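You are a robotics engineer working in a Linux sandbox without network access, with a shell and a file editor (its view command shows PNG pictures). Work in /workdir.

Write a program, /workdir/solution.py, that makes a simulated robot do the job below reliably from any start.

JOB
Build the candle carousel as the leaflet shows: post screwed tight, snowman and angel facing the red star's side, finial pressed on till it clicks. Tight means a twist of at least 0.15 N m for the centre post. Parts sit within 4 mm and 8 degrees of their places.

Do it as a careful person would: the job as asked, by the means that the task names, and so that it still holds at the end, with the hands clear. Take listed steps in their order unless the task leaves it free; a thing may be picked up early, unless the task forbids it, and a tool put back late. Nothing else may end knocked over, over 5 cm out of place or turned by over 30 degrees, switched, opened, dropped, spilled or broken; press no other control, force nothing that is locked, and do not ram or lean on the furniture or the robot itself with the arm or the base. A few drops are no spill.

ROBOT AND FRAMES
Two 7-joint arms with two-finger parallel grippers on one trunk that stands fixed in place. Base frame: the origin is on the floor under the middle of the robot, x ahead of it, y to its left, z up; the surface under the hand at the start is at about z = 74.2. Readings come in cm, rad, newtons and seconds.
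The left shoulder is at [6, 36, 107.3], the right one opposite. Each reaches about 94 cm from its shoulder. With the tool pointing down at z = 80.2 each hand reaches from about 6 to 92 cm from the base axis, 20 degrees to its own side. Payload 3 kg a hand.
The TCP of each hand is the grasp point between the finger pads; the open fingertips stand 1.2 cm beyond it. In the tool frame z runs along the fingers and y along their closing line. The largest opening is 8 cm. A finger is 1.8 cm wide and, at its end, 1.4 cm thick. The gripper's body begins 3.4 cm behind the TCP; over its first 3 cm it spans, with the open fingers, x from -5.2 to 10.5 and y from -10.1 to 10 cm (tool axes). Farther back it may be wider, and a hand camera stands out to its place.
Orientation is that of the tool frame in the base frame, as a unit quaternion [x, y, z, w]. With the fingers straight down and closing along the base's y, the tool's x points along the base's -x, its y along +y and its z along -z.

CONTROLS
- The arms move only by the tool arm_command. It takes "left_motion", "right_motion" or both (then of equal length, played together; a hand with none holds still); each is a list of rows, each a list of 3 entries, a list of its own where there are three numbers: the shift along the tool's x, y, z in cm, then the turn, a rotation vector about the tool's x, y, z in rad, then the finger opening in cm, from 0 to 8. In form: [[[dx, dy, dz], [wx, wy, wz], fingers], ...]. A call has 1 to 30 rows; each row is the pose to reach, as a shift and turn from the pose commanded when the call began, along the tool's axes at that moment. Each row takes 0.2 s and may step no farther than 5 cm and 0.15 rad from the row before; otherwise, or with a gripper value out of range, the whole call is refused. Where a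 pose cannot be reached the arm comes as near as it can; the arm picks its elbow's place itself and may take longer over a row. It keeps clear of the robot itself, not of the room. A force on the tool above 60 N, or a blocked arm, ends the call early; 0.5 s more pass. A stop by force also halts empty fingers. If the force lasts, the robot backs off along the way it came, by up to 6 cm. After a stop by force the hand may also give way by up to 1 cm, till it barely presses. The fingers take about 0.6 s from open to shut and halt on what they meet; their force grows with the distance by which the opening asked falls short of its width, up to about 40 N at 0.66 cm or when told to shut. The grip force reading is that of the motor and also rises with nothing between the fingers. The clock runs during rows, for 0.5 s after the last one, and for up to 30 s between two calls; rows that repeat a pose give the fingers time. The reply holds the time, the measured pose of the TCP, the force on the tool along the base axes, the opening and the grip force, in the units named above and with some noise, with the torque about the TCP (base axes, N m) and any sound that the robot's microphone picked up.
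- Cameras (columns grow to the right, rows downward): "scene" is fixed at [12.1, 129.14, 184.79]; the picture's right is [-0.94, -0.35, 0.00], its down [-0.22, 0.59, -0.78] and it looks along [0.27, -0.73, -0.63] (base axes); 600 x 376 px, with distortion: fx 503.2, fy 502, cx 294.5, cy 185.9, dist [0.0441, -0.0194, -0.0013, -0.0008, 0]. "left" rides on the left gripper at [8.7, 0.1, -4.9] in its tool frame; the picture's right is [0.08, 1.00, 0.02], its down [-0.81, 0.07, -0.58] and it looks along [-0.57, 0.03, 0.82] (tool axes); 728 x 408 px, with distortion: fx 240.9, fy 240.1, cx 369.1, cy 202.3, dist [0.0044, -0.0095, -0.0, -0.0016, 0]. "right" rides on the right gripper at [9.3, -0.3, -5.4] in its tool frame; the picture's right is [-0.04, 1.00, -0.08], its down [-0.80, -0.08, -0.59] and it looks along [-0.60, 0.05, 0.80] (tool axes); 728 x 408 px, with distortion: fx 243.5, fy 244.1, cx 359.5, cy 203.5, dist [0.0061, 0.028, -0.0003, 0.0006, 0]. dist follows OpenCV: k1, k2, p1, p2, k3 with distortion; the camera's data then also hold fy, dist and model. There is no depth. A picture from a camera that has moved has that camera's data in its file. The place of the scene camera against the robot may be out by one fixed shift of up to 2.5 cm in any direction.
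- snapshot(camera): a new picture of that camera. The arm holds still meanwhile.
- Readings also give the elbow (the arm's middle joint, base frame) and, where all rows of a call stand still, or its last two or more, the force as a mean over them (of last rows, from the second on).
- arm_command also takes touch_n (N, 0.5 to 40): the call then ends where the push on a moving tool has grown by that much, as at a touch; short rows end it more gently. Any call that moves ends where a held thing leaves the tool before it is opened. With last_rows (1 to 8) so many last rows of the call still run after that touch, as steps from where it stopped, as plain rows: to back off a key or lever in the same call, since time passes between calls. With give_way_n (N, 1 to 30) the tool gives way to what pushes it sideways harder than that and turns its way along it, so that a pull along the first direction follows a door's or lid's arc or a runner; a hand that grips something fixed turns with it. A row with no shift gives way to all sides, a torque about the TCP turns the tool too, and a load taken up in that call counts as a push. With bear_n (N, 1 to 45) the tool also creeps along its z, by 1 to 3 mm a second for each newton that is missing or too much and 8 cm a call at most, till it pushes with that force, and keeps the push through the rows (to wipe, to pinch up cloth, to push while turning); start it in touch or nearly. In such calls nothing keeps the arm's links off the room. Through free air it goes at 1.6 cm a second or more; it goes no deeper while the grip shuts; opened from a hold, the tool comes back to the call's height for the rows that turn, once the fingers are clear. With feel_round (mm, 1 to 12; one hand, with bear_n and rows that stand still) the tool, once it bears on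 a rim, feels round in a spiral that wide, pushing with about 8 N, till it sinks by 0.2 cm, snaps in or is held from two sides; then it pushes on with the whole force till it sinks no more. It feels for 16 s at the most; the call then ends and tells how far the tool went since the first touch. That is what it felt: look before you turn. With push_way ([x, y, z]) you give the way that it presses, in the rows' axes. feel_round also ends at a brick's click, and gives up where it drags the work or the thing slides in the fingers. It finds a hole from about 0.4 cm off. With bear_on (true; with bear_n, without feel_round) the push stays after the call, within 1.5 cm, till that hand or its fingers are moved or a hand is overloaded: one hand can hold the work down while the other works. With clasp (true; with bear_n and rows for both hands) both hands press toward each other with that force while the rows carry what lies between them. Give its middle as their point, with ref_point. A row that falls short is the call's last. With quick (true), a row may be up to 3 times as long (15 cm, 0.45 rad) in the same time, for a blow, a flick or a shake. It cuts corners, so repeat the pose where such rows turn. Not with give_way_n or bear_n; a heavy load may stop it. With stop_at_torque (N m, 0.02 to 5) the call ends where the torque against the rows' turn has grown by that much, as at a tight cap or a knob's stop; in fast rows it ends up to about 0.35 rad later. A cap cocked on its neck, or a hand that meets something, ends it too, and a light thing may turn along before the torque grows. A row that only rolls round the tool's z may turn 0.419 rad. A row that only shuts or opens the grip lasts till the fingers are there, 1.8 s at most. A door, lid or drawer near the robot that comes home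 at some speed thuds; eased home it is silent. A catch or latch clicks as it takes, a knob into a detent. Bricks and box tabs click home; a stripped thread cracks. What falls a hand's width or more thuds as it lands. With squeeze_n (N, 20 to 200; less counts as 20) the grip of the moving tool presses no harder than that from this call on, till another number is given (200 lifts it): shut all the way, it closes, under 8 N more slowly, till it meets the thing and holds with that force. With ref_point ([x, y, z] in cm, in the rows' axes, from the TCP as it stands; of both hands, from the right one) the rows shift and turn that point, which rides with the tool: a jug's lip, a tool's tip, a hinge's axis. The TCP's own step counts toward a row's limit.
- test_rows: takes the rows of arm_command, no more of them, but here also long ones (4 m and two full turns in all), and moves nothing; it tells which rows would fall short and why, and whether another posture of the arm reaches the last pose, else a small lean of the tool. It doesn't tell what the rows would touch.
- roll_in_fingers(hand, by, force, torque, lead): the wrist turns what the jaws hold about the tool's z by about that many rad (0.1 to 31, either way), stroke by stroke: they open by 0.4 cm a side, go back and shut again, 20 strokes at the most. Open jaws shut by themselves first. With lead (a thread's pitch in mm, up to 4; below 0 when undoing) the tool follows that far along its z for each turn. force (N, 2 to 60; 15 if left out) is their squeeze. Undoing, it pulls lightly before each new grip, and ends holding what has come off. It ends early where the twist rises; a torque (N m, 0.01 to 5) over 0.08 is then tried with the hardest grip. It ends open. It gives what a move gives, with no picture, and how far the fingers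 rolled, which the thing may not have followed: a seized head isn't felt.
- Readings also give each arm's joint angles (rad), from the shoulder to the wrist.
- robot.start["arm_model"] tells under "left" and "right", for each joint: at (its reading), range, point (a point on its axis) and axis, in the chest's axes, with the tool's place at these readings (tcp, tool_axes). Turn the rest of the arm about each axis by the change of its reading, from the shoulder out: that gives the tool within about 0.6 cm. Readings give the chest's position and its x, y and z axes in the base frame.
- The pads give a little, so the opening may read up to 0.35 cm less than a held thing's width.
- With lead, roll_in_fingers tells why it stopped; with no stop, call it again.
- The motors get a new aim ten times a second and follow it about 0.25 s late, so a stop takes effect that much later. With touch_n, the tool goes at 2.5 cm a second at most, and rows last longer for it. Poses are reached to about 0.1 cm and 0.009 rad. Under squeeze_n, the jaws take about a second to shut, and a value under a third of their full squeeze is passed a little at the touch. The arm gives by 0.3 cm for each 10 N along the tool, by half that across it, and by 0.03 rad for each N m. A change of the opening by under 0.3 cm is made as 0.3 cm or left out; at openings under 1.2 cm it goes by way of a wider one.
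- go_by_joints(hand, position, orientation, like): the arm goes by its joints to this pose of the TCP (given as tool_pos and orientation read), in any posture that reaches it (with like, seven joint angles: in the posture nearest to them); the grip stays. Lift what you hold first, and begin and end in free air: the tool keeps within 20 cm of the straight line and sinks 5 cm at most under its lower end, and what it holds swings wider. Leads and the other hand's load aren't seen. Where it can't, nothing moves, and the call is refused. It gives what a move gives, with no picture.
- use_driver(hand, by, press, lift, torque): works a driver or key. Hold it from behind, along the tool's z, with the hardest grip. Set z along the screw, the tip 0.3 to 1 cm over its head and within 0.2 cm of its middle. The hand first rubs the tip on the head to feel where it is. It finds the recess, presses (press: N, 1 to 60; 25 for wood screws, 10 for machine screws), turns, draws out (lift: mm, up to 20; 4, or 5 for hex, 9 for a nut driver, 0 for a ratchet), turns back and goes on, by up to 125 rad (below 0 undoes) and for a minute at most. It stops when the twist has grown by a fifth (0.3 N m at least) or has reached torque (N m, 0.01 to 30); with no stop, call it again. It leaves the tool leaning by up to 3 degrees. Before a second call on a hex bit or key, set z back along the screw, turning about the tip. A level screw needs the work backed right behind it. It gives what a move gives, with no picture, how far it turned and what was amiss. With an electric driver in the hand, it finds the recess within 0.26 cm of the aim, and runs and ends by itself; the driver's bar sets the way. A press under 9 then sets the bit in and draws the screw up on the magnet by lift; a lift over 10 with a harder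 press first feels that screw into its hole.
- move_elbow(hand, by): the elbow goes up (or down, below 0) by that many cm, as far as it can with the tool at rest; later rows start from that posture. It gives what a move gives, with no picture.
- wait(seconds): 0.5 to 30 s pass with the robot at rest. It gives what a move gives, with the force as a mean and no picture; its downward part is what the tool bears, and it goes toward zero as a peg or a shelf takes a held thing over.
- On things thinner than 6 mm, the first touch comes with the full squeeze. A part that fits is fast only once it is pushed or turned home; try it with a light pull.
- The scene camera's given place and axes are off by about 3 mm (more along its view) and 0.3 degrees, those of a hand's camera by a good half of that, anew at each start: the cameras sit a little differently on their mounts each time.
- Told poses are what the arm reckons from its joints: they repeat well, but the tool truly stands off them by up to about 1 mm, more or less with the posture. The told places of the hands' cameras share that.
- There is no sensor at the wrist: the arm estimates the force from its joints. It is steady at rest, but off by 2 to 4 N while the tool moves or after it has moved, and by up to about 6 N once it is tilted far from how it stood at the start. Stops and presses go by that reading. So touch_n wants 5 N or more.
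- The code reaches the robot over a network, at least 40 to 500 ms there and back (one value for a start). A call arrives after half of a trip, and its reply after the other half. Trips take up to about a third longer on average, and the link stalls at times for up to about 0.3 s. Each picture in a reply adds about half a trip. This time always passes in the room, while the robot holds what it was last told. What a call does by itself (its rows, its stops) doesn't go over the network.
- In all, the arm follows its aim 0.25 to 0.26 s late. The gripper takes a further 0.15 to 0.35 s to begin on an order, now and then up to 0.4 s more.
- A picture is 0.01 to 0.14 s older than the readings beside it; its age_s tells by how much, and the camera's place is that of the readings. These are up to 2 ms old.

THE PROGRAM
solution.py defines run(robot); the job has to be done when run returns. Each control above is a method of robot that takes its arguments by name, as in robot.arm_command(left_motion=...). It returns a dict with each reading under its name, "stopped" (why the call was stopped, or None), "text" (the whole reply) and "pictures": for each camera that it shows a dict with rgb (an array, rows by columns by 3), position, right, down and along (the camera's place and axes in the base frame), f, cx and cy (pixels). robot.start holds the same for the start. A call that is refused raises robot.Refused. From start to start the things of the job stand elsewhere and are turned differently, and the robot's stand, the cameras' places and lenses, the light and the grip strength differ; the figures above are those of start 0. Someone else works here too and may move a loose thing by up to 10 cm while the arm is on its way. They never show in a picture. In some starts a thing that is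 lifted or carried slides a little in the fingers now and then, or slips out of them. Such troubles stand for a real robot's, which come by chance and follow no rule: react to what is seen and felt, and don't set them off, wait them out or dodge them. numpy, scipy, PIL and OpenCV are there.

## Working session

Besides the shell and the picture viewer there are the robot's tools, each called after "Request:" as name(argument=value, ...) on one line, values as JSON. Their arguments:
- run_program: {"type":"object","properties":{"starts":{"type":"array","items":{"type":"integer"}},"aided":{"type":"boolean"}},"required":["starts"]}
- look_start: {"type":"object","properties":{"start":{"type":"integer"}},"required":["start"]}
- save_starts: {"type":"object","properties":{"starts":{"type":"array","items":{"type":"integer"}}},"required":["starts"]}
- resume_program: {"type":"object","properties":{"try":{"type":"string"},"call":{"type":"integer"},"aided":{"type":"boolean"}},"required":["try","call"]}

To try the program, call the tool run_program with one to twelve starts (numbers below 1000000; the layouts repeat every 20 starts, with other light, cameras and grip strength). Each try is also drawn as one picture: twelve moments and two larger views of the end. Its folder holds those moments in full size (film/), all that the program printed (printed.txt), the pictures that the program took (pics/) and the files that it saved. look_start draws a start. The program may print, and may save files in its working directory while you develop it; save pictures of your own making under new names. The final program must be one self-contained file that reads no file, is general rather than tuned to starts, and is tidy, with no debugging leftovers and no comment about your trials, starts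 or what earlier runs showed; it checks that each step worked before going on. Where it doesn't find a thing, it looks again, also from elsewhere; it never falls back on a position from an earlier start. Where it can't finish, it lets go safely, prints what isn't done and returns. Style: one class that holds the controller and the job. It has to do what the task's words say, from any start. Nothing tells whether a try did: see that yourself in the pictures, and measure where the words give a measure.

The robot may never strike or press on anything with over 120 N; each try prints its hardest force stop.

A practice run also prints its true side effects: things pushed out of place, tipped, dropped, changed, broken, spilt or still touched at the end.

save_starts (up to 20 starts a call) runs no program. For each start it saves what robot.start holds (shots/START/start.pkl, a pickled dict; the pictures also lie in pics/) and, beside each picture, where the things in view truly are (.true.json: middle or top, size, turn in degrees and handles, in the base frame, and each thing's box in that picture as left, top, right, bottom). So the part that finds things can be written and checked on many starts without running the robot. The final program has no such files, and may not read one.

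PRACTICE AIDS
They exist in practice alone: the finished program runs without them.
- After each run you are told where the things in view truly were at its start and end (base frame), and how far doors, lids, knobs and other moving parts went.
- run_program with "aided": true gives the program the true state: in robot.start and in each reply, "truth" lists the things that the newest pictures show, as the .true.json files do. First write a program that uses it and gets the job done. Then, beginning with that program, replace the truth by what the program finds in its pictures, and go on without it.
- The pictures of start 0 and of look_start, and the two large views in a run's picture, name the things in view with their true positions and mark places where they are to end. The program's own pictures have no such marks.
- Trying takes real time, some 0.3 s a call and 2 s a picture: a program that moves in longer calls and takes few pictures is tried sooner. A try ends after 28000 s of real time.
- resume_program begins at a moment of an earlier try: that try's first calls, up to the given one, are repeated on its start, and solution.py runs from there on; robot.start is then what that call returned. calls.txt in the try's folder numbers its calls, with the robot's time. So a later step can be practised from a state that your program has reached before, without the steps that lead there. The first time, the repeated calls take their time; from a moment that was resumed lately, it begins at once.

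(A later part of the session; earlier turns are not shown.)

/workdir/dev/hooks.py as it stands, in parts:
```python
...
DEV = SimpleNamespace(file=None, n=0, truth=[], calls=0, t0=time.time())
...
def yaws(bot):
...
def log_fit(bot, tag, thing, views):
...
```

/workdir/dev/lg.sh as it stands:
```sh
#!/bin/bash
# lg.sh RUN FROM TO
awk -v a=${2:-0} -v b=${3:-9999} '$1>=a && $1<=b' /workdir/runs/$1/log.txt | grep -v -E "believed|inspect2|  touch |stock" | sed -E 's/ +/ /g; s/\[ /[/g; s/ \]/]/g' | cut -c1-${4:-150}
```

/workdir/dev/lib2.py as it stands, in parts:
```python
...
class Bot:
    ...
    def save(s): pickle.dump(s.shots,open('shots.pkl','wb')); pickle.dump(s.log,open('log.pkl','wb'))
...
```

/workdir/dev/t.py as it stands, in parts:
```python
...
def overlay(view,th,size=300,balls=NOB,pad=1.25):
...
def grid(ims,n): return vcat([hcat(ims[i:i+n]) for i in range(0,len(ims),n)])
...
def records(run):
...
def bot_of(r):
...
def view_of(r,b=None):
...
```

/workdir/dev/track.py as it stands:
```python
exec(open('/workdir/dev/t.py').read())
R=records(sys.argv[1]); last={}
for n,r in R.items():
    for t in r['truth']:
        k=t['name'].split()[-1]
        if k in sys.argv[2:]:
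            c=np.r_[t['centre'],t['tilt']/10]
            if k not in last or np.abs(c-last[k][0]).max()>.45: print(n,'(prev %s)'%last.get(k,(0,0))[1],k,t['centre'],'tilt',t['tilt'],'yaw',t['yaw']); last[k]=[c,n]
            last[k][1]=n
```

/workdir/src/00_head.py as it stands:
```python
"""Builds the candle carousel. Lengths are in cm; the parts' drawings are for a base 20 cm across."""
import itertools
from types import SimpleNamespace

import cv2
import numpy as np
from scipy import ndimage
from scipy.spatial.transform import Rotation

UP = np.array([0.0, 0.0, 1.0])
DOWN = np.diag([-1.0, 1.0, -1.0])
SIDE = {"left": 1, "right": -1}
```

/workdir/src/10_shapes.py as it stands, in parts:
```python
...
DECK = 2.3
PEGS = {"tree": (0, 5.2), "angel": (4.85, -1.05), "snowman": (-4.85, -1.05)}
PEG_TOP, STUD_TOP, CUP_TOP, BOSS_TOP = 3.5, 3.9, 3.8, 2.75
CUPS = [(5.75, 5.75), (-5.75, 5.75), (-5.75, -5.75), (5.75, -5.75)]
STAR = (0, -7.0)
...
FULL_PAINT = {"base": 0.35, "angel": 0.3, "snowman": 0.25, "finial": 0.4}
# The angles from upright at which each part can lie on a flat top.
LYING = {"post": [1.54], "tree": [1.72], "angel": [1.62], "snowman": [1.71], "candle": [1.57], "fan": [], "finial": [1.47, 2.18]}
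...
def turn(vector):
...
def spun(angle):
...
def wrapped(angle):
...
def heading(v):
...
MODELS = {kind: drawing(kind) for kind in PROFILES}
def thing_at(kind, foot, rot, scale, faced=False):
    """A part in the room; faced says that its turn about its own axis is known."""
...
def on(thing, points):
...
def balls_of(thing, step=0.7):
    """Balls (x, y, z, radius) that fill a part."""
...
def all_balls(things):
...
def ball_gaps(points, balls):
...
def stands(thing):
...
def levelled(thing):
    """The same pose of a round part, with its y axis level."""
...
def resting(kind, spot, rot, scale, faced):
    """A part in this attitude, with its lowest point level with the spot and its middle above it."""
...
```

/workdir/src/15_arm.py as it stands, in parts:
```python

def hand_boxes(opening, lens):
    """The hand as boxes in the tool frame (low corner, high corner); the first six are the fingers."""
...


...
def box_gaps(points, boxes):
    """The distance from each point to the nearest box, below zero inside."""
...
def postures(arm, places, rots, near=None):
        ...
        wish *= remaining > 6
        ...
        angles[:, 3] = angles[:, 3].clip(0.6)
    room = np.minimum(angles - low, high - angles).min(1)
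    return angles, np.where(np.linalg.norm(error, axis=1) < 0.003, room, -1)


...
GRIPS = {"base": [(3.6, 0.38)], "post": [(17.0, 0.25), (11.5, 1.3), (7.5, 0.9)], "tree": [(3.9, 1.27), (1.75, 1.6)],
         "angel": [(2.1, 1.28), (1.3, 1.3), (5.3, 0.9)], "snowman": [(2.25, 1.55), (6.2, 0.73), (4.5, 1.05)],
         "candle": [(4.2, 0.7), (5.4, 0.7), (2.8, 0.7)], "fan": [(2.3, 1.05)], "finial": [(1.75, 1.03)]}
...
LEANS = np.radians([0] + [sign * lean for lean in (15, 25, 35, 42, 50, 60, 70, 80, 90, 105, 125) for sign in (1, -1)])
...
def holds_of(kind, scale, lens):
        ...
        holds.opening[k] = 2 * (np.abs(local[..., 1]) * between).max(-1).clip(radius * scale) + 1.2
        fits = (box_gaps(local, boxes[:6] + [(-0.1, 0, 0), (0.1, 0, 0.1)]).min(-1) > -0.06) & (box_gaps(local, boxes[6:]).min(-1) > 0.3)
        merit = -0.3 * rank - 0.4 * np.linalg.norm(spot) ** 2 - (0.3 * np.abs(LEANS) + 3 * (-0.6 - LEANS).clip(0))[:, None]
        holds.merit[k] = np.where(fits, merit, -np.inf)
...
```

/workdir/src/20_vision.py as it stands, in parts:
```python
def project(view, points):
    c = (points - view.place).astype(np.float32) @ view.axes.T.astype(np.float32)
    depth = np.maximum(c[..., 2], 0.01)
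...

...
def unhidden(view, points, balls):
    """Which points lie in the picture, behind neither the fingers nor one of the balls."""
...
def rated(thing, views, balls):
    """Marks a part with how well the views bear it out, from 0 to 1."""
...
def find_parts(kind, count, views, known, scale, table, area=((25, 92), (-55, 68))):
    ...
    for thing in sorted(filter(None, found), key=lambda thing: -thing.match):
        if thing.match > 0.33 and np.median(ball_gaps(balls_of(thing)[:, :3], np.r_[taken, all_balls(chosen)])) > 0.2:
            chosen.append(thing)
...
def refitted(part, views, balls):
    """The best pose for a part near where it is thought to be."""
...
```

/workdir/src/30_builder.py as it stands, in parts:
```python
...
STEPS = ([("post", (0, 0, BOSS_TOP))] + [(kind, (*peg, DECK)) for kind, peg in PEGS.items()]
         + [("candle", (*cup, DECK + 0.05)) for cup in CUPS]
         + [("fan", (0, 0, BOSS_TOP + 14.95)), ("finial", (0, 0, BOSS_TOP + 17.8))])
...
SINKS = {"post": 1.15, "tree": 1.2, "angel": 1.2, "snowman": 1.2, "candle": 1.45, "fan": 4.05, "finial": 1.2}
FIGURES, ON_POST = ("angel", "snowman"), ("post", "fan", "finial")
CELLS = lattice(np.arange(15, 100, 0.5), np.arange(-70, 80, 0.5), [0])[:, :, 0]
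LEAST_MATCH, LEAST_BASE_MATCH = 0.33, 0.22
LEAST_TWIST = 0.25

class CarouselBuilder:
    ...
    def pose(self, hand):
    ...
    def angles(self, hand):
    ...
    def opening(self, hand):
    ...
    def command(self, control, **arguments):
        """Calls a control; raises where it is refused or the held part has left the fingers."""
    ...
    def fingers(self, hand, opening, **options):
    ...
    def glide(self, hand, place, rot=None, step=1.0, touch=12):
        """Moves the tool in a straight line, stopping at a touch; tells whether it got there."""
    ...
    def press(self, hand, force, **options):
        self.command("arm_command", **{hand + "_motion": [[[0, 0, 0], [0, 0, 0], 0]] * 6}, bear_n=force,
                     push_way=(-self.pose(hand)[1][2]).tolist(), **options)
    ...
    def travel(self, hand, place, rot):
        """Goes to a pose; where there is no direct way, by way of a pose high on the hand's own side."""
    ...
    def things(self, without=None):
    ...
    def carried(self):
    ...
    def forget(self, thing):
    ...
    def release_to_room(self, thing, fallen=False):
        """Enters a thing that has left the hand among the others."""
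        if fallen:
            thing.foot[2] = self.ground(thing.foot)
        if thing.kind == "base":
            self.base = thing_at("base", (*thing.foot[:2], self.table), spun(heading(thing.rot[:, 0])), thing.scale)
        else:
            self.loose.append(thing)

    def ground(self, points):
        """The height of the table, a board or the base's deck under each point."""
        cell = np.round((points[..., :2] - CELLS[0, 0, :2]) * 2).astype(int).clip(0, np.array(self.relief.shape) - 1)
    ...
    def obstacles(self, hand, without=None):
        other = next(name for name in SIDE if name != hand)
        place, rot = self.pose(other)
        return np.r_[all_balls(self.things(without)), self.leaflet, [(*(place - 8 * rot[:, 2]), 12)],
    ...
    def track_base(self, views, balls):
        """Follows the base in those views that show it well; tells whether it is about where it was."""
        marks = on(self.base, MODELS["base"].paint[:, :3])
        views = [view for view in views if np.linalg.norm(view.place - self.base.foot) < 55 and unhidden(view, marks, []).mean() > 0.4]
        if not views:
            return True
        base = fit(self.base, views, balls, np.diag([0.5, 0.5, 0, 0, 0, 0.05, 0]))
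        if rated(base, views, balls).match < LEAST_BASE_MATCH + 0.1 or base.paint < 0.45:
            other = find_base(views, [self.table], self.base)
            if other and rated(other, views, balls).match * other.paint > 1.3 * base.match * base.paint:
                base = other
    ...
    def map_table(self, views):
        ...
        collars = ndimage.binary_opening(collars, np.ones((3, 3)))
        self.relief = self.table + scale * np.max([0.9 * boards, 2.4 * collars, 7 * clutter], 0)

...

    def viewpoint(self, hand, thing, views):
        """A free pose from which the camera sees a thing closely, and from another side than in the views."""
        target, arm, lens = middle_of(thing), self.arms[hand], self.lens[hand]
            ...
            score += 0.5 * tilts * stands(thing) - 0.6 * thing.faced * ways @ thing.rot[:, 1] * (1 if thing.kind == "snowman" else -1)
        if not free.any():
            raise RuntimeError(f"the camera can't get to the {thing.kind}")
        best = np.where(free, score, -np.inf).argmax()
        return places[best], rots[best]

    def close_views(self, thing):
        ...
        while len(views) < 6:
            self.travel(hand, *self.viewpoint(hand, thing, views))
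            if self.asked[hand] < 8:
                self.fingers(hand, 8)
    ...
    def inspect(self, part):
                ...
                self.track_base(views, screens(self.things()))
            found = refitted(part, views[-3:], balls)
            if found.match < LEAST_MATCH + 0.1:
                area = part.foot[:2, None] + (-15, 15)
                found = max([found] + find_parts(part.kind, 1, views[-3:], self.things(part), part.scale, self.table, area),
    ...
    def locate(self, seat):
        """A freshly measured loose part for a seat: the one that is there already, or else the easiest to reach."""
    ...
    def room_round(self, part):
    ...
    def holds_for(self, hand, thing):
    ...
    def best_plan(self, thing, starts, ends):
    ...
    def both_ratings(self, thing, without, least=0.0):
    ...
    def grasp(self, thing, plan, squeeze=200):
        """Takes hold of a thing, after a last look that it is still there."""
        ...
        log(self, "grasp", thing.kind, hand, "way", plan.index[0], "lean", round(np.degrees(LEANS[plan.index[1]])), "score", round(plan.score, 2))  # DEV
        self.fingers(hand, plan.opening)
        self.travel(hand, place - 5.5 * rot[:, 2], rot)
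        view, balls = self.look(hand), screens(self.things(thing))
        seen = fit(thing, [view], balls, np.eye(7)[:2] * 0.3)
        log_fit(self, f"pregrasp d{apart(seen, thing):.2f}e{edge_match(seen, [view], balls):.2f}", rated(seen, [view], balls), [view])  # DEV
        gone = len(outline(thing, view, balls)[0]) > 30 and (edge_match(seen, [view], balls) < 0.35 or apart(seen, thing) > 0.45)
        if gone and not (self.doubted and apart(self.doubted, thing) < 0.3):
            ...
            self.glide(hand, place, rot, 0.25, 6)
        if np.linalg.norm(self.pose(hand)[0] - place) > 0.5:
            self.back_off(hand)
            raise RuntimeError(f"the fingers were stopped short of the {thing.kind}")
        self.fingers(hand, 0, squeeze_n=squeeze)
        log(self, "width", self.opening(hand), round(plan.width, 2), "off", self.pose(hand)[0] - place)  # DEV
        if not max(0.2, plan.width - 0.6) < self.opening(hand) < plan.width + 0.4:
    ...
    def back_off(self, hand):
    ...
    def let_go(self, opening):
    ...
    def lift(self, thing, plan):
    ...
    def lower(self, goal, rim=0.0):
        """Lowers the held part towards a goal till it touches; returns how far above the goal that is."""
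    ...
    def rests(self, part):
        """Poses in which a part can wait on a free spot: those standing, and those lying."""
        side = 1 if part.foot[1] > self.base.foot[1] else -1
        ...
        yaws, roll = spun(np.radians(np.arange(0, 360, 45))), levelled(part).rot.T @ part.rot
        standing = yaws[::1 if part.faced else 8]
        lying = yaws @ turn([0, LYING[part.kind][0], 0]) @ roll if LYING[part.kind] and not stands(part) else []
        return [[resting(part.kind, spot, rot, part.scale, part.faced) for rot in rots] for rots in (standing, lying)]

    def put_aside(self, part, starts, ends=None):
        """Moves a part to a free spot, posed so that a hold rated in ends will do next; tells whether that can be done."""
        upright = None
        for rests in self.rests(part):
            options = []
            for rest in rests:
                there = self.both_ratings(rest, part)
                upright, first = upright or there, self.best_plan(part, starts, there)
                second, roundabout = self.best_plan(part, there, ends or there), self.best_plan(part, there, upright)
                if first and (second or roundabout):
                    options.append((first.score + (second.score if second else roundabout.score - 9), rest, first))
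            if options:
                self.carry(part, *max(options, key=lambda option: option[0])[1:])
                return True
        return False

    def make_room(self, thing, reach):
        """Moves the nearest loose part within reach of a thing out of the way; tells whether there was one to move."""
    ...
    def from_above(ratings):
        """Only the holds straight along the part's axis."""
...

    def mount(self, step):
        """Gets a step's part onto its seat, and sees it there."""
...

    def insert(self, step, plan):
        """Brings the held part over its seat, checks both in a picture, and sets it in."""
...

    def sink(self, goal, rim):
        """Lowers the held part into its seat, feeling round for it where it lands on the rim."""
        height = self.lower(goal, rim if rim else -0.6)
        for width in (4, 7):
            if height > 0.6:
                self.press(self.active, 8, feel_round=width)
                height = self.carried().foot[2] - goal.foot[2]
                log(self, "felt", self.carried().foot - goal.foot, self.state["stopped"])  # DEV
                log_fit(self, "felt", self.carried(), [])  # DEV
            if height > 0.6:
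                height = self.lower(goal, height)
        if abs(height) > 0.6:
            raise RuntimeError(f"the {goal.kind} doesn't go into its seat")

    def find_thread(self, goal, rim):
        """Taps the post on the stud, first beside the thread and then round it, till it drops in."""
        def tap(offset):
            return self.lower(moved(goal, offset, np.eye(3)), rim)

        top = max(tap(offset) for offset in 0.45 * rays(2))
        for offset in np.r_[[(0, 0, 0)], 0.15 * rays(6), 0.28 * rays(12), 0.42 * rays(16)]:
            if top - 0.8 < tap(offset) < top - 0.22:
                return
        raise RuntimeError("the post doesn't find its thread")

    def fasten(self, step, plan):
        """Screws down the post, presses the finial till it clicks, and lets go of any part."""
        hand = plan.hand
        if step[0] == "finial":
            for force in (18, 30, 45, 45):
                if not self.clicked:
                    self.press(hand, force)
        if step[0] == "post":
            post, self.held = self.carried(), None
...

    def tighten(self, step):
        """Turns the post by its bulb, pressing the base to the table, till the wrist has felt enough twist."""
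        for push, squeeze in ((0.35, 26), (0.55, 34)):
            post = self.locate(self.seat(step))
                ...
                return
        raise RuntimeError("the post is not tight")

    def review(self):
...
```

```bash
cd /workdir && for s in 15 21 22 23 24 25 26 28 37; do echo == $s; awk '/STAGE 8/,0' runs/019_start$s/log.txt | grep -A1 -E "inhand" | grep -E "track" | sed -E 's/ +/ /g; s/\[ /[/g; s/ \]/]/g; s/track base \[[^]]*\] t0//' | cut -c1-130; done; grep -h -E "no way|DETOUR|TROUBLE" runs/019_start{15,22,23,24,25,26,28,37}/log.txt | sed -E 's/ +/ /g; s/\[ /[/g; s/ \]/]/g; s/np.float64//g; s/np.float32//g' | cut -c1-230
```

```text
== 15
 482 1272  y-83.4 m0.34 p0.23 | err [0.16 0.1 0.18] t0 dy-0.4
== 21
 494 1205  y-100.8 m0.48 p0.36 | err [0.08 0.08 0.24] t0 dy0.2
== 22
 454 1106  y-54.2 m0.44 p0.32 | err [-0.08 0.11 0.02] t0 dy-1.2
== 23
 470 1297  y-76.7 m0.33 p0.41 | err [0.2 0.01 0.07] t0 dy-0.7
== 24
 525 1506  y-128.2 m0.29 p0.28 | err [-0.08 -0.13 -0.01] t0 dy1.8
 562 1592  y-130.7 m0.07 p0.45 | err [-0.2 -0.18 -0.01] t0 dy-0.7
 564 1593  y-130.6 m0.06 p0.44 | err [-0.2 -0.21 -0.01] t0 dy-0.6
 566 1595  y-130.7 m0.08 p0.39 | err [-0.17 -0.05 -0.01] t0 dy-0.7
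 599 1680  y-128.6 m0.26 p0.28 | err [-0.03 -0.04 -0.01] t0 dy1.4
== 25
 505 1398  y16.3 m0.39 p0.34 | err [-0.05 0.11 -0.02] t0 dy86.3
 509 1405  y-70.7 m0.48 p0.58 | err [-0.18 -0.05 -0.02] t0 dy-0.7
 513 1412  y16.0 m0.39 p0.33 | err [-0.08 0.1 -0.02] t0 dy86.0
 650 1781  y-70.0 m0.44 p0.59 | err [-0.17 0.02 -0.02] t0 dy0.0
== 26
 509 1380  y-70.9 m0.31 p0.30 | err [-0.16 -0.1 0.12] t0 dy-1.9
== 28
 491 1193  y-73.0 m0.48 p0.37 | err [-0.07 0.08 0.13] t0 dy-0.0
== 37
 499 1341  y-59.2 m0.27 p0.17 | err [-0.09 0.12 0.21] t0 dy-0.2
 49 104 TROUBLE the base slipped out of the fingers
 386 998 no way [(-3.3), (-3.1), (-2.9), (-2.1), (-2.0), (-1.6), (-0.6)] [75.03 -12.14 82.29] [38.69 12.15 84.47] [0.63 1.3 0.01 0.67 -0.21 0.97 -2.41] [0.59 0.07 -0.01 2.72 -0.84 0.3 -1.34]
 386 998 DETOUR there is no free way for the arm
 44 106 TROUBLE the base has moved
 349 964 TROUBLE the candle has moved
 205 552 DETOUR go_by_joints was refused: it found no way there; nothing moved
 566 1595 TROUBLE the base is not where it was
 513 1412 TROUBLE the base is not where it was
 559 1521 TROUBLE the fingers didn't close on the fan as planned
 582 1586 TROUBLE the fingers didn't close on the fan as planned
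 605 1652 TROUBLE the fingers didn't close on the fan as planned
 623 1703 TROUBLE the fan has moved
 137 419 DETOUR go_by_joints was refused: it found no way there; nothing moved
 170 496 no way [] [59.65 -2.59 84.12] [63.31 -2.29 85.42] [0.46 0.8 0.25 1.46 -0.31 1.2 -3.37] [0.49 1.29 0.05 0.6 0.21 1.88 -2.7]
 170 496 DETOUR there is no free way for the arm
 172 502 no way [] [51.99 29.98 108.8] [63.31 -2.29 85.42] [0.14 -0.27 -0.01 2.32 -0.01 1.09 -0.67] [0.49 1.29 0.05 0.6 0.21 1.88 -2.7]
 172 502 TROUBLE there is no free way for the arm
 237 654 TROUBLE the fingers didn't close on the snowman as planned
 264 727 TROUBLE the fingers didn't close on the snowman as planned
 537 1442 TROUBLE the fingers were stopped short of the finial
 563 1506 TROUBLE the fingers were stopped short of the finial
 589 1570 TROUBLE the fingers were stopped short of the finial
 615 1634 TROUBLE the fingers were stopped short of the finial
 212 538 TROUBLE the camera can't get to the angel
 212 538 no way [(-2.6)] [43.25 -19.6 86.02] [36.32 -5.25 87.66] [0.96 1.29 0.07 0.5 -0.07 1.98 -3.16] [0.93 0.19 0.03 2.54 0.19 0.11 -0.27]
 212 538 DETOUR there is no free way for the arm
```

```bash
cd /workdir && for s in 15 21 22 23 24 25 26 28 37; do echo == $s $(grep STAGE runs/019_start$s/log.txt | awk '{printf "%s:%s ", $4, $1}'); python dev/track.py 019_start$s base | cut -c1-80; done
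```

```text
== 15 0:78 1:139 2:179 3:224 4:293 5:333 6:370 7:410 8:447 9:493 10:532
9 (prev 0) base [70.6, 15.1, 75.8] tilt 0 yaw -95.0
76 (prev 62) base [45.4, 6.9, 75.8] tilt 0 yaw -57.0
== 21 0:62 1:206 2:246 3:282 4:319 5:359 6:394 7:430 8:463 9:506 9:658
8 (prev 0) base [68.9, 20.3, 75.5] tilt 0 yaw -84.0
60 (prev 44) base [48.0, 1.5, 75.5] tilt 0 yaw -58.0
422 (prev 413) base [47.3, 1.5, 75.5] tilt 0 yaw -101.0
641 (prev 631) base [48.3, 1.7, 75.5] tilt 0 yaw -99.0
== 22 0:82 1:138 2:182 3:221 4:261 5:300 6:339 7:378 8:418 9:466 10:508
8 (prev 0) base [65.3, 3.5, 75.1] tilt 0 yaw -103.0
80 (prev 67) base [45.5, 0.0, 75.1] tilt 0 yaw -58.0
370 (prev 359) base [45.0, -0.3, 75.1] tilt 0 yaw -54.0
== 23 0:83 1:143 2:183 3:221 4:262 5:301 6:337 7:395 8:435 9:482 10:524
8 (prev 0) base [66.8, 13.6, 75.1] tilt 0 yaw 172.0
44 (prev 41) base [57.7, 11.7, 75.1] tilt 0 yaw 176.0
81 (prev 68) base [43.4, 0.6, 75.1] tilt 0 yaw -57.0
295 (prev 286) base [43.0, 1.2, 75.1] tilt 0 yaw -75.0
== 24 0:67 1:153 2:188 3:230 4:299 5:367 6:403 7:443 8:485 9:536 10:614
8 (prev 0) base [71.8, 13.0, 75.0] tilt 0 yaw 8.0
65 (prev 49) base [46.1, 1.1, 75.0] tilt 0 yaw -57.0
182 (prev 174) base [45.6, 1.3, 75.0] tilt 0 yaw -125.0
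334 (prev 323) base [45.7, 2.0, 75.0] tilt 0 yaw -125.0
== 25 0:59 1:124 2:162 3:200 4:299 5:337 6:382 7:427 8:468 9:661 10:696
8 (prev 0) base [70.7, -2.0, 75.3] tilt 0 yaw -93.0
57 (prev 43) base [43.5, 4.0, 75.3] tilt 0 yaw -58.0
== 26 0:60 1:120 2:159 3:217 4:315 5:352 6:391 7:436 8:476 9:521 10:663
8 (prev 0) base [63.4, 17.9, 76.5] tilt 0 yaw -67.0
58 (prev 44) base [38.5, 5.1, 76.5] tilt 0 yaw -57.0
== 28 0:61 1:124 2:158 3:253 4:291 5:328 6:368 7:415 8:454 9:503 10:544
8 (prev 0) base [58.7, 18.9, 76.0] tilt 0 yaw 177.0
59 (prev 43) base [41.0, -12.0, 76.0] tilt 0 yaw -57.0
== 37 0:62 1:124 2:185 3:224 4:292 5:333 6:381 7:423 8:463 9:510 10:577
8 (prev 0) base [66.1, 7.4, 76.3] tilt 0 yaw -90.0
57 (prev 43) base [41.0, 8.0, 76.3] tilt 0 yaw -57.0
```

```bash
cd /workdir && bash dev/lg.sh 019_start26 528 540 200; bash dev/lg.sh 019_start26 630 650 200; bash dev/lg.sh 019_start28 505 545 200 | grep -v track;  cat > dev/a26.py <<'E'
exec(open('/workdir/dev/t.py').read())
ims=[]
for run,lo,hi in (('019_start26',520,537),('019_start28',505,522)):
    R=records(run); ns=[n for n in R if lo<n<hi][-3:]; print(ns)
    b=bot_of(R[ns[-1]]); th=[t for t in b.loose if t.kind=='finial'][0]
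    for n in ns:
        v=view_of(R[n],b); 
        hi_=(b.relief>b.table+0.5); edge=hi_&~ndimage.binary_erosion(hi_)
        P=CELLS[edge]+(b.table+0.9)*UP
        v.rgb=v.rgb.copy()
        for q in project(v,P): cv2.circle(v.rgb,(int(round(q[0])),int(round(q[1]))),1,(255,0,255),-1)
        ims.append(overlay(v,th,330,pad=4))
save('/tmp/a.png',grid(ims,3))
E
python dev/a26.py
```

```text
 530 1425 inspect3 finial [52.86 48.06 75.59] t84 m0.51 p0.84 | err [0.06 -0.04 -0.01] t85
 530 1425 mount finial [15.47 44.71 -18.86] False 0.0
 530 1425 grasp finial left way 5 lean 50 score 2.92
 534 1434 pregrasp d0.20e0.36 finial [53.06 48.08 75.59] t84 m0.36 p0.77 | err [0.26 -0.02 -0.01] t85
 537 1442 TROUBLE the fingers were stopped short of the finial
 634 1680 inspect3 finial [52.87 48.03 75.7] t84 m0.52 p0.84 | err [0.07 -0.07 0.1] t85
 634 1680 mount finial [15.48 44.7 -18.75] False 0.0
 634 1680 grasp finial left way 5 lean 50 score 3.24
 638 1689 pregrasp d0.13e0.38 finial [52.99 48.07 75.7] t84 m0.38 p0.87 | err [0.19 -0.03 0.1] t85
 641 1696 width 1.82 1.94 off [-0.02 -0.22 0.45]
 647 1716 inhand here m0.29 finial [38.16 4.8 99.02] t0 m0.36 p0.66 | err [-0.04 0. -0.08] t2
 650 1722 lowered [0.03 -0.08 1.22] [2.2, -2.0, -1.3] True
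 513 1241 inspect3 finial [54.01 54.82 75.2] t84 m0.52 p0.88 | err [0.01 0.02 0.1] t85
 513 1241 mount finial [14.38 67.7 -19.87] False 0.0
 513 1241 grasp finial left way 4 lean -60 score -1.76
 516 1256 pregrasp d0.24e0.40 finial [54.16 55.01 75.2] t84 m0.40 p0.67 | err [0.16 0.21 0.1] t85
 519 1262 width 1.92 2.05 off [0.02 -0.04 0.25]
 525 1280 inhand here m0.18 finial [41.01 -11.92 98.6] t0 m0.21 p0.68 | err [0.01 -0.02 -1.3] t2
 528 1287 lowered [0.06 -0.08 0.16] [-1.7, 1.1, 1.2] True
 529 1289 . arm_command heard: snap
 539 1307 inspect3 finial [41.02 -11.96 96.8] t0 m0.51 p0.69 | err [-0.08 -0.06 0.3] t0
 541 1316 inspect4 finial [41.04 -11.94 96.79] t0 m0.53 p0.73 | err [-0.06 -0.04 0.29] t0
 541 1316 mount finial [0.06 -0.06 0.2] True 0.0
 544 1322 STAGE 10 real 1120 cpu 128
[526, 530, 534]
[511, 513, 516]
```

View /tmp/a.png

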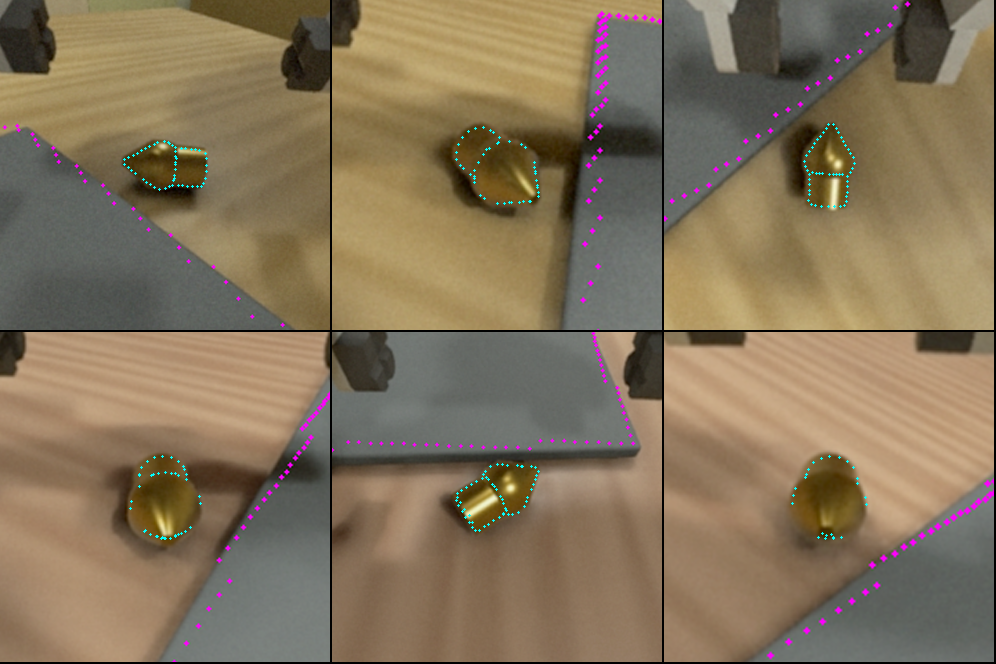

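```bash
cd /workdir && bash dev/lg.sh 019_start21 410 430 260; echo; bash dev/lg.sh 019_start23 284 297 260; echo;  bash dev/lg.sh 019_start24 172 188 260; sed -n 412,424p runs/019_start21/calls.txt | cut -c1-250
```

```text
 413 1007 inhand here m0.51 candle [42.95 7.72 83.09] t0 m0.55 p0.82 | err [0.05 -0.08 0.09] t0
 413 1007 track base [47.66 1.49 75.74] t0 y-97.3 m0.53 p0.47 | err [0.06 -0.01 0.24] t0 dy0.7
 416 1013 lowered [0.04 -0.07 1.14] [1.7, -1.8, -2.9] True
 417 1031 . arm_command the left tool went since the first touch: [0.07, 0.26, -0.04]
 417 1031 felt [0.06 0.27 -0.12] None
 417 1031 felt candle [42.96 7.95 79.36] t0 | err [0.06 -0.05 0.06] t1
 426 1050 track base [47.34 1.45 75.74] t0 y-100.4 m0.53 p0.53 | err [0.04 -0.05 0.24] t0 dy0.6
 430 1059 track base [47.34 1.45 75.74] t0 y-100.5 m0.57 p0.59 | err [0.04 -0.05 0.24] t0 dy0.5
 430 1059 inspect3 candle [42.94 7.96 79.4] t0 m0.65 p0.62 | err [0.04 -0.04 0.1] t1
 430 1059 mount candle [0.02 0.08 -0.08] True 0.0
 430 1059 STAGE 7 real 913 cpu 91

 286 789 inhand here m0.39 candle [49.92 -2.94 82.41] t0 m0.39 p0.82 | err [0.02 -0.04 0.11] t1
 286 789 track base [43.13 0.65 75.17] t0 y-73.4 m0.52 p0.51 | err [-0.17 -0.05 0.07] t0 dy0.6
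 289 796 lowered [0. -0. 1.31] [0.2, -2.0, 0.8] True
 290 813 . arm_command the right tool went since the first touch: [-0.41, 0.29, -1.06]
 290 813 felt [-0.21 0.27 -0.] None
 290 813 felt candle [49.57 -2.68 78.79] t0 | err [-0.03 0.02 -0.01] t0
 297 826 track base [42.92 1.19 75.17] t0 y-75.8 m0.49 p0.60 | err [-0.08 -0.01 0.07] t0 dy-0.8

 174 474 inhand here m0.55 tree [49.84 -1.74 82.1] t0 m0.55 p0.81 | err [-0.06 -0.04 0.1] t0
 174 474 track base [45.59 1.23 74.99] t0 y-125.3 m0.46 p0.48 | err [-0.21 -0.07 -0.01] t0 dy-0.3
 177 482 lowered [-0.01 -0.02 0.22] [1.7, -0.2, -1.6] True
 184 493 track base [45.42 1.24 74.99] t0 y-125.1 m0.50 p0.72 | err [-0.18 -0.06 -0.01] t0 dy-0.1
 188 509 track base [45.45 1.25 74.99] t0 y-125.1 m0.50 p0.77 | err [-0.15 -0.05 -0.01] t0 dy-0.1
 188 509 inspect3 tree [49.71 -1.75 78.9] t0 m0.57 p0.76 | err [-0.09 -0.15 0.1] t0
 188 509 mount tree [0.1 -0.07 0.15] True 0.0
 188 509 STAGE 2 real 436 cpu 44
412 1007.2 s arm_command
413 1007.3 s snapshot
414 1009.0 s arm_command
415 1010.6 s arm_command
416 1012.6 s arm_command
417 1031.3 s arm_command
418 1032.7 s arm_command
419 1035.7 s arm_command
420 1036.9 s go_by_joints
421 1038.1 s arm_command
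422 1038.2 s snapshot
423 1042.4 s arm_command
424 1045.5 s go_by_joints
```

```bash
cd /workdir && for k in post tree angel snowman candle fan finial; do echo $k $(grep -h -B1 "mount $k .*True" runs/019_*/log.txt | grep -v '^--' | sed -E 's/ +/ /g; s/\[ /[/g; s/ \]/]/g' | awk '/inspect/{match($0,/err \[[^]]*\]/); split(substr($0,RSTART+5,RLENGTH-6),e," ")} /mount/{match($0,/\[[^]]*\]/); split(substr($0,RSTART+1,RLENGTH-2),o," "); printf "%s(%s) ", o[3], e[3]}'); done; grep -h -o "grasp_force[^,]*" runs/019_start15/log.txt | head -3; python - <<'E'
exec(open('/workdir/dev/t.py').read())
for s in (15,21,22,23,24,25,26,28,37):
    R=records(f'019_start{s}'); print(s,max(max(r['world']['state'][h+'_grasp_force'] for h in SIDE) for r in R.values()),end='; ')
E
```

```text
post 0.01(0.15) -0.(0.17) 0.17(0.29) -0.02(0.26) 0.04(0.15) -0.07(0.25) -0.05(0.21) 0.03(0.08) 0.(0.19) 0.(0.26) -0.(0.24)
tree 0.01(0.05) 0.14(0.1) 0.08(0.21) 0.12(0.06) 0.02(-0.04) 0.15(0.1) 0.1(-0.11) 0.01(-0.05) 0.13(0.08) 0.1(0.17)
angel -0.15(-0.13) -0.07(0.08) 0.05(-0.1) -0.01(-0.04) 0.09(0.05) 0.05(-0.17) -0.02(-0.06) -0.05(-0.09) -0.06(-0.1) -0.05(0.04)
snowman -0.09(-0.05) -0.1(-0.06) -0.03(0.11) 0.1(-0.06) -0.02(-0.06) 0.07(0.02) 0.14(-0.07) 0.05(-0.16) -0.03(-0.09) -0.(-0.05) -0.05(0.03) -0.06(0.02)
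candle -0.18(-0.09) -0.13(-0.04) -0.15(-0.06) -0.17(-0.08) -0.07(0.11) -0.08(0.1) -0.08(0.1) -0.12(0.06) 0.03(0.01) 0.07(0.05) -0.01(-0.13) 0.03(-0.08) -0.02(-0.03) 0.31(0.11) 0.02(0.02) -0.02(-0.03) 0.46(-0.05) 0.4(-0.) 0.36(-0.05) 0.42(0.02) 0.39(-0.02) -0.01(-0.17) 0.(-0.15) 0.09(-0.07) 0.01(-0.15) -0.02(-0.03) 0.02(0.) -0.05(-0.07) -0.06(-0.08) -0.01(-0.01) 0.4(0.01) -0.04(-0.03) -0.08(-0.08) -0.07(0.05) -0.07(0.04) -0.09(0.03) -0.08(0.04)
fan -0.04(0.06) -0.03(0.22) -0.05(-0.01) -0.22(0.06) -0.04(0.11) 0.02(-0.09) -0.01(0.02) -0.(0.16) -0.02(0.14)
finial 0.2(0.24) 0.14(0.15) -0.06(0.14) 0.1(0.22) 0.21(0.1) 0.19(0.18) 0.2(0.29) 0.08(0.13)
15 40.5; 21 33.6; 22 67.7; 23 64.3; 24 67.4; 25 55.5; 26 49.3; 28 55.4; 37 31.4; 
```

```bash
cd /workdir && cp -r src /tmp/src_019 && python - <<'E'
import re
def sub(f,a,b,n=1):
    t=open(f).read(); assert t.count(a)>=1,(f,a); assert n==0 or t.count(a)==n,(a,t.count(a)); open(f,'w').write(t.replace(a,b))
S,A,V,B=['src/'+n for n in ('10_shapes.py','15_arm.py','20_vision.py','30_builder.py')]
sub(S,'"angel": (4.85, -1.05), "snowman": (-4.85, -1.05)','"angel": (4.73, -1.15), "snowman": (-4.73, -1.15)')
sub(S,'CUPS = [(5.75, 5.75), (-5.75, 5.75), (-5.75, -5.75), (5.75, -5.75)]','CUPS = [(5.8, 5.8), (-5.8, 5.8), (-5.8, -5.8), (5.8, -5.8)]')
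sub(A,'room = np.minimum(angles - low, high - angles).min(1)','room = np.minimum(np.minimum(angles - low, high - angles).min(1), (angles[:, 3] - 0.58) / 2)')
sub(A,'[(2.25, 1.55), (6.2, 0.73), (4.5, 1.05)]','[(2.25, 1.55), (4.7, 1.09), (6.3, 0.73)]')
sub(A,'''        fits = (box_gaps(local, boxes[:6] + [(-0.1, 0, 0), (0.1, 0, 0.1)]).min(-1) > -0.06) & (box_gaps(local, boxes[6:]).min(-1) > 0.3)
''','''        fits = box_gaps(local, boxes[:6] + [(-0.18, 0, 0), (0.18, 0, 0.22)]).min(-1) > -0.06
        fits &= box_gaps(local, boxes[6:]).min(-1) > 0.3
''')
sub(S,'''def hand_boxes(''','''def overlaps(thing, others):
    """Whether a thing would be mostly inside the others."""
    return np.median(ball_gaps(balls_of(thing)[:, :3], all_balls([other for other in others if other.kind != "fan"]))) < 0.2


def hand_boxes(''')
sub(V,'''        if thing.match > 0.33 and np.median(ball_gaps(balls_of(thing)[:, :3], np.r_[taken, all_balls(chosen)])) > 0.2:''','''        if thing.match > LEAST_MATCH and not overlaps(thing, known + chosen):''')
sub(B,'LEAST_MATCH, LEAST_BASE_MATCH = 0.33, 0.22\n','')
sub(S,'# The angles from upright at which','LEAST_MATCH, LEAST_BASE_MATCH = 0.33, 0.22\n# The angles from upright at which')
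sub(B,'FIGURES, ON_POST = ("angel", "snowman"), ("post", "fan", "finial")','FIGURES, ON_POST, PUSH_FITS = ("angel", "snowman"), ("post", "fan", "finial"), ("candle", "finial")')
sub(B,'''        self.command("arm_command", **{hand + "_motion": [[[0, 0, 0], [0, 0, 0], 0]] * 6}, bear_n=force,''',
'''        """Presses straight down."""
        self.command("arm_command", **{hand + "_motion": [[[0, 0, 0], [0, 0, 0], self.asked[hand]]] * 8}, bear_n=force,''')
sub(B,'''        if fallen:
            thing.foot[2] = self.ground(thing.foot)
        if thing.kind == "base":
            self.base = thing_at("base", (*thing.foot[:2], self.table), spun(heading(thing.rot[:, 0])), thing.scale)
        else:
            self.loose.append(thing)
''','''        if thing.kind == "base":
            self.base = thing_at("base", (*thing.foot[:2], self.table), spun(heading(thing.rot[:, 0])), thing.scale)
            return
        if fallen and np.linalg.norm((thing.foot - self.base.foot)[:2]) > 1:
            thing.foot[2] = self.ground(thing.foot)
        self.loose.append(thing)
''')
sub(B,'''        marks = on(self.base, MODELS["base"].paint[:, :3])
        views = [view for view in views if np.linalg.norm(view.place - self.base.foot) < 55 and unhidden(view, marks, []).mean() > 0.4]
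''','''        marks = on(self.base, MODELS["base"].paint[:, :3])
        cover = [ball for ball in balls if ball[2] > self.table + 15]
        views = [view for view in views if np.linalg.norm(view.place - self.base.foot) < 55
                 and unhidden(view, marks, np.array(cover)).mean() > 0.4]
''')
sub(B,'''            if other and rated(other, views, balls).match * other.paint > 1.3 * base.match * base.paint:''',
'''            if other and rated(other, views, balls).paint > 0.4 and other.match * other.paint > 1.3 * base.match * base.paint:''')
sub(B,'''np.max([0.9 * boards, 2.4 * collars, 7 * clutter], 0)''','''np.max([0.9 * ndimage.binary_dilation(boards), 2.4 * collars, 7 * clutter], 0)''')
sub(B,'''        if not free.any():
            raise RuntimeError(f"the camera can't get to the {thing.kind}")
        best = np.where(free, score, -np.inf).argmax()
        return places[best], rots[best]
''','''        return [(places[k], rots[k]) for k in np.argsort(-score) if free[k]]

    def approach(self, hands, thing, views):
        """Brings the first of these hands that gets there to a viewpoint; returns that hand."""
        for hand in hands:
            for place, rot in self.viewpoints(hand, thing, views)[:15:5]:
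                try:
                    self.travel(hand, place, rot)
                    return hand
                except RuntimeError as trouble:
                    print(f"Trying another viewpoint: {trouble}.")
        raise RuntimeError(f"no camera gets to the {thing.kind}")
''')
sub(B,'''    def viewpoint(self, hand, thing, views):
        """A free pose from which the camera sees a thing closely, and from another side than in the views."""''','''    def viewpoints(self, hand, thing, views):
        """Free poses from which the camera sees a thing: first those near it and on another side than the views."""''')
sub(B,'''            self.travel(hand, *self.viewpoint(hand, thing, views))
''','''            hand = self.approach((hand, OTHER[hand]), thing, views)
''')
sub('src/00_head.py','SIDE = {"left": 1, "right": -1}\n','SIDE, OTHER = {"left": 1, "right": -1}, {"left": "right", "right": "left"}\n')
sub(B,'''        other = next(name for name in SIDE if name != hand)
        place, rot = self.pose(other)''','''        other = OTHER[hand]
        place, rot = self.pose(other)''')
sub(B,'''            found = refitted(part, views[-3:], balls)
''','''            found = refitted(part, views[-3:], balls)
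            found.match *= not overlaps(found, self.things(part))
''')
sub(B,'''        if np.linalg.norm(self.pose(hand)[0] - place) > 0.5:
            self.back_off(hand)
            raise RuntimeError(f"the fingers were stopped short of the {thing.kind}")
        self.fingers(hand, 0, squeeze_n=squeeze)
''','''        if np.linalg.norm(self.pose(hand)[0] - place) < 0.5:
            self.fingers(hand, 0, squeeze_n=squeeze)
''')
sub(B,'''            self.fingers(hand, plan.opening)
            self.back_off(hand)
            raise RuntimeError(f"the fingers didn't close on the {thing.kind} as planned")
''','''            self.fingers(hand, plan.opening)
            self.back_off(hand)
            for name in SIDE:
                self.holds_for(name, thing).merit[plan.index[:2]] -= 1.5
            raise RuntimeError(f"the fingers didn't get round the {thing.kind} as planned")
''')
sub(B,'''        """Poses in which a part can wait on a free spot: those standing, and those lying."""''','''        """Poses in which a part can wait on a free spot: standing, or lying about as it lies."""''')
sub(B,'''        standing = yaws[::1 if part.faced else 8]
        lying = yaws @ turn([0, LYING[part.kind][0], 0]) @ roll if LYING[part.kind] and not stands(part) else []
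        return [[resting(part.kind, spot, rot, part.scale, part.faced) for rot in rots] for rots in (standing, lying)]
''','''        rots = list(yaws[::1 if part.faced else 8])
        for tilt, extra in itertools.product(LYING[part.kind][:not stands(part)], (0, 0.45, -0.45)[:1 + 2 * part.faced]):
            rots += list(yaws @ turn([0, tilt, 0]) @ roll @ spun(extra))
        return [resting(part.kind, spot, rot, part.scale, part.faced) for rot in rots]
''')
sub(B,'''        upright = None
        for rests in self.rests(part):
            options = []
            for rest in rests:
                there = self.both_ratings(rest, part)
                upright, first = upright or there, self.best_plan(part, starts, there)
                second, roundabout = self.best_plan(part, there, ends or there), self.best_plan(part, there, upright)
                if first and (second or roundabout):
                    options.append((first.score + (second.score if second else roundabout.score - 9), rest, first))
            if options:
                self.carry(part, *max(options, key=lambda option: option[0])[1:])
                return True
        return False
''','''        upright, options = None, []
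        for rest in self.rests(part):
            there = self.both_ratings(rest, part)
            upright, first = upright or there, self.best_plan(part, starts, there)
            second, roundabout = self.best_plan(part, there, ends or there), self.best_plan(part, there, upright)
            if first and (second or roundabout):
                options.append((first.score + (second.score if second else roundabout.score - 9) + stands(rest), rest, first))
        if options:
            self.carry(part, *max(options, key=lambda option: option[0])[1:])
        return bool(options)
''')
t=open(B).read()
a=t.index('    def mount(self, step):'); b=t.index('    def insert(self')
t=t[:a]+'''    def plan_for(self, part, seat):
        """A hold that takes a part to its seat; or None, after moving it or a neighbour to get nearer to one."""
        starts, ends = self.both_ratings(part, part), self.both_ratings(seat, part)
        if part.kind == "post":
            ends = self.from_above(ends)
        plan = self.best_plan(part, starts, ends)
        if plan and (plan.score > 2 or self.room_round(part) > 8 and stands(part)):
            return plan
        if not getattr(part, "set_aside", False) or not plan:
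            if self.put_aside(part, starts, ends):
                self.loose[-1].set_aside = True
                return None
        if plan or self.make_room(part, 6) or self.put_aside(part, self.both_ratings(part, part, -0.6), ends):
            return plan
        raise RuntimeError(f"there is no way to take the {part.kind}")

    def mount(self, step):
        """Gets a step's part onto its seat, and sees it there."""
        kind, tight = step[0], False
        for attempt in range(8):
            part = self.locate(self.seat(step))
            seat = self.seat(step)
            off = part.foot - seat.foot
            askew = np.degrees(abs(wrapped(heading(part.rot[:, 0]) - heading(seat.rot[:, 0])))) * part.faced
            started = (np.linalg.norm(off[:2]) < 0.6 and -0.6 < off[2] < SINKS[kind] * part.scale - 0.25
                       and part.rot[2, 2] > 0.99 and askew < 17)
            log(self, "mount", kind, off, started, round(askew, 1))  # DEV
            home = {"post": tight, "finial": self.clicked}.get(kind, off[2] < 0.2 + 0.02 * attempt)
            if started and home and askew < 2.5 + 0.5 * attempt:
                self.forget(part)
                self.done.append(step)
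                return
            if started:
                part.rot, part.faced = part.rot if part.faced else seat.rot, True
                starts, ends = self.both_ratings(part, part), self.both_ratings(seat, part)
                plan = self.best_plan(part, starts, self.from_above(ends) if kind in ("post", "finial") else ends)
                if not plan:
                    raise RuntimeError(f"there is no way to get at the {kind}")
                if kind in PUSH_FITS:
                    self.push_home(part, plan)
                    continue
                self.grasp(part, plan)
                self.sink(thing_at(kind, (*self.carried().foot[:2], seat.foot[2]), seat.rot, seat.scale), -0.6)
            else:
                plan = self.plan_for(part, seat)
                if not plan:
                    continue
                self.lift(part, plan)
                self.insert(step, plan)
            if kind == "post":
                self.screw_down(step, plan)
                tight = self.tighten(step)
            else:
                self.let_go(plan.opening)
        raise RuntimeError(f"the {kind} doesn't sit right")

'''+t[b:]
a=t.index('    def sink(self'); b=t.index('    def find_thread(self')
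t=t[:a]+'''    def sink(self, goal, rim):
        """Lowers the held part into its seat and presses it down, feeling round where it stays on the rim."""
        height = self.lower(goal, rim)
        for options in ({}, {"feel_round": 4}, {"feel_round": 7}):
            if height > 0.6:
                self.press(self.active, 10, **options)
                height = self.carried().foot[2] - goal.foot[2]
                log(self, "felt", options, self.carried().foot - goal.foot, self.state["stopped"])  # DEV
                log_fit(self, "felt", self.carried(), [])  # DEV
            if height > 0.6 and options:
                height = self.lower(goal, height)
        if abs(height) > 0.6:
            raise RuntimeError(f"the {goal.kind} doesn't go into its seat")
        if goal.kind not in ON_POST:
            self.press(self.active, 17 if goal.kind in PUSH_FITS else 9)
            log(self, "pressed", self.carried().foot - goal.foot, self.state[self.active + "_contact_force"])  # DEV

    def push_home(self, part, plan):
        """Presses on a part's tip with nearly shut fingers; on the finial ever harder, till it clicks."""
        hand, rot = plan.hand, part.rot @ plan.rot
        place = on(part, MODELS[part.kind].height * UP) - 1.2 * rot[:, 2]
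        self.fingers(hand, 0.6)
        self.travel(hand, place + 3 * UP, rot)
        if self.glide(hand, place + 0.4 * UP, rot, 0.4, 7) and self.glide(hand, place - 1.4 * UP, rot, 0.15, 6):
            self.back_off(hand)
            raise RuntimeError(f"the fingers missed the tip of the {part.kind}")
        for force in (16, 24, 32, 40, 45, 45) if part.kind == "finial" else (16, 30):
            if not (self.clicked and part.kind == "finial"):
                self.press(hand, force)
                log(self, "pushed", force, self.pose(hand)[0] - place, self.state[hand + "_contact_force"], self.opening(hand))  # DEV
        self.glide(hand, place + 4 * UP, rot, touch=None)

'''+t[b:]
a=t.index('    def fasten(self'); b=t.index('    def tighten(self')
t=t[:a]+'''    def screw_down(self, step, plan):
        """Rolls the held post down its thread and lets go."""
        post, self.held = self.carried(), None
        self.release_to_room(post)
        for _ in range(2):
            self.command("roll_in_fingers", hand=plan.hand, by=14.5, force=20, lead=1.2)
        self.fingers(plan.hand, plan.opening)
        self.back_off(plan.hand)
        post.foot[2] = self.seat(step).foot[2]

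'''+t[b:]
open(B,'w').write(t)
sub(B,'''        """Turns the post by its bulb, pressing the base to the table, till the wrist has felt enough twist."""
        for push, squeeze in ((0.35, 26), (0.55, 34)):''','''        """Turns the post by its bulb, pressing the base to the table; tells whether the wrist has felt enough twist."""
        for push, squeeze in ((0.4, 30), (0.55, 200)):''')
sub(B,'''                return
        raise RuntimeError("the post is not tight")''','''                return True
        return False''')
E
cat > dev/mock.py <<'E'
exec(open('/workdir/dev/t.py').read())
def log(*a): pass
class Done(Exception): pass
class Mock(CarouselBuilder):
    def inspect(self,p): return True
    def carry(self,thing,goal,plan):
        self.moves.append('%s%s w%d l%.0f s%.1f'%(thing.kind[0],'S' if stands(goal) else 'L',plan.index[0],np.degrees(LEANS[plan.index[1]]),plan.score))
        self.forget(thing); g=thing_at(goal.kind,goal.foot,goal.rot@plan.spin,goal.scale,goal.kind=='angel' or goal.kind=='snowman' and stands(goal))
        self.loose.append(g if g.faced else levelled(g))
def trial(r,part,step):
    b=bot_of(r); b.__class__=Mock; b.holds=HOLDS; b.moves=[]
    b.loose=[t for t in b.loose if t.kind!=part.kind or t.kind=='candle']+[part]
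    for k in range(6):
        p=[t for t in b.loose if t.kind==part.kind][-1]
        try: plan=b.plan_for(p,b.seat(step))
        except RuntimeError as e: return b.moves+['FAIL']
        if plan: return b.moves+['seat w%d l%.0f s%.1f'%(plan.index[0],np.degrees(LEANS[plan.index[1]]),plan.score)]
    return b.moves+['LOOP']
HOLDS={}
def at_stage(run,k):
    R=records(run); return next(r for r in R.values() if len(r['world']['done'])==k and r['n']>60)
if __name__=='__main__':
    rnd=np.random.default_rng(int(sys.argv[2]))
    if sys.argv[1]=='angel':
        r=at_stage('019_start20',2); w=r['world']; a=[t for t in w['loose'] if t.kind=='angel'][0]
        for roll in (-65,-50,-40,-30,-20,0,25,35,45,180):
            rot=spun(rnd.uniform(0,6.3))@turn([0,1.62,0])@spun(np.radians(90+roll))
            t=time.time(); print(roll,trial(r,resting('angel',np.array([61,-33,w['table']]),rot,a.scale,True),STEPS[2]),round(time.time()-t),flush=True)
    else:
        for run in ('019_start26','019_start28','019_start15','019_start23'):
            HOLDS.clear(); R=records(run)
            for k in (1,2,3,8,9):
                r=[r for r in R.values() if len(r['world']['done'])==k and r['world']['held']][0]; r=R[max(n for n in R if n<r['n'])]
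                p=[t for t in r['world']['loose'] if t.kind==STEPS[k][0]][0]
                t=time.time(); print(run[-2:],p.kind,trial(r,p,STEPS[k]),round(time.time()-t),flush=True)
E
(python dev/mock.py angel 0 > /tmp/m1.txt 2>&1 &) ; python dev/mock.py real 0; sleep 100; cat /tmp/m1.txt
```

```text
Traceback (most recent call last):
  File "/workdir/dev/mock.py", line 28, in <module>
    t=time.time(); print(roll,trial(r,resting('angel',np.array([61,-33,w['table']]),rot,a.scale,True),STEPS[2]),round(time.time()-t),flush=True)
                              ~~~~~^^^^^^^^^^^^^^^^^^^^^^^^^^^^^^^^^^^^^^^^^^^^^^^^^^^^^^^^^^^^^^^^^^^^^^^^^^^^
  File "/workdir/dev/mock.py", line 15, in trial
    try: plan=b.plan_for(p,b.seat(step))
              ^^^^^^^^^^
AttributeError: 'Mock' object has no attribute 'plan_for'Traceback (most recent call last):
  File "<stdin>", line 13, in <module>
  File "<stdin>", line 3, in sub
AssertionError: ('src/10_shapes.py', 'def hand_boxes(')
Traceback (most recent call last):
  File "/workdir/dev/mock.py", line 35, in <module>
    t=time.time(); print(run[-2:],p.kind,trial(r,p,STEPS[k]),round(time.time()-t),flush=True)
                                         ~~~~~^^^^^^^^^^^^^^
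  File "/workdir/dev/mock.py", line 15, in trial
    try: plan=b.plan_for(p,b.seat(step))
              ^^^^^^^^^^
AttributeError: 'Mock' object has no attribute 'plan_for'
```

```bash
ls -t /tmp/bash_jobs.*/ | head -3; d=$(ls -td /tmp/bash_jobs.*/* | sed -n 2p); ls -la $d; grep -l "plan_for" -r /tmp/bash_jobs.* /tmp/*.sh /tmp/sh-* 2>/dev/null | head
```

```text
1307c00507c7
total 128
drwxr-xr-x  8 agent agent  4096 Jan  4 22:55 .
drwxr-xr-x 22 root  root   4096 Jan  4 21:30 ..
drwxr-xr-x  2 agent agent  4096 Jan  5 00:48 dev
drwxr-xr-x  2 agent agent  4096 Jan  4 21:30 pics
drwxr-xr-x 38 agent agent  4096 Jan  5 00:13 runs
drwxr-xr-x 42 agent agent  4096 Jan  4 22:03 shots
-rw-r--r--  1 agent agent 92659 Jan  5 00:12 solution.py
drwxr-xr-x  2 agent agent  4096 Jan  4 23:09 src
drwxr-xr-x  3 agent agent  4096 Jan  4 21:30 start0
-rw-r--r--  1 agent agent   474 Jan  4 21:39 summ.py
```

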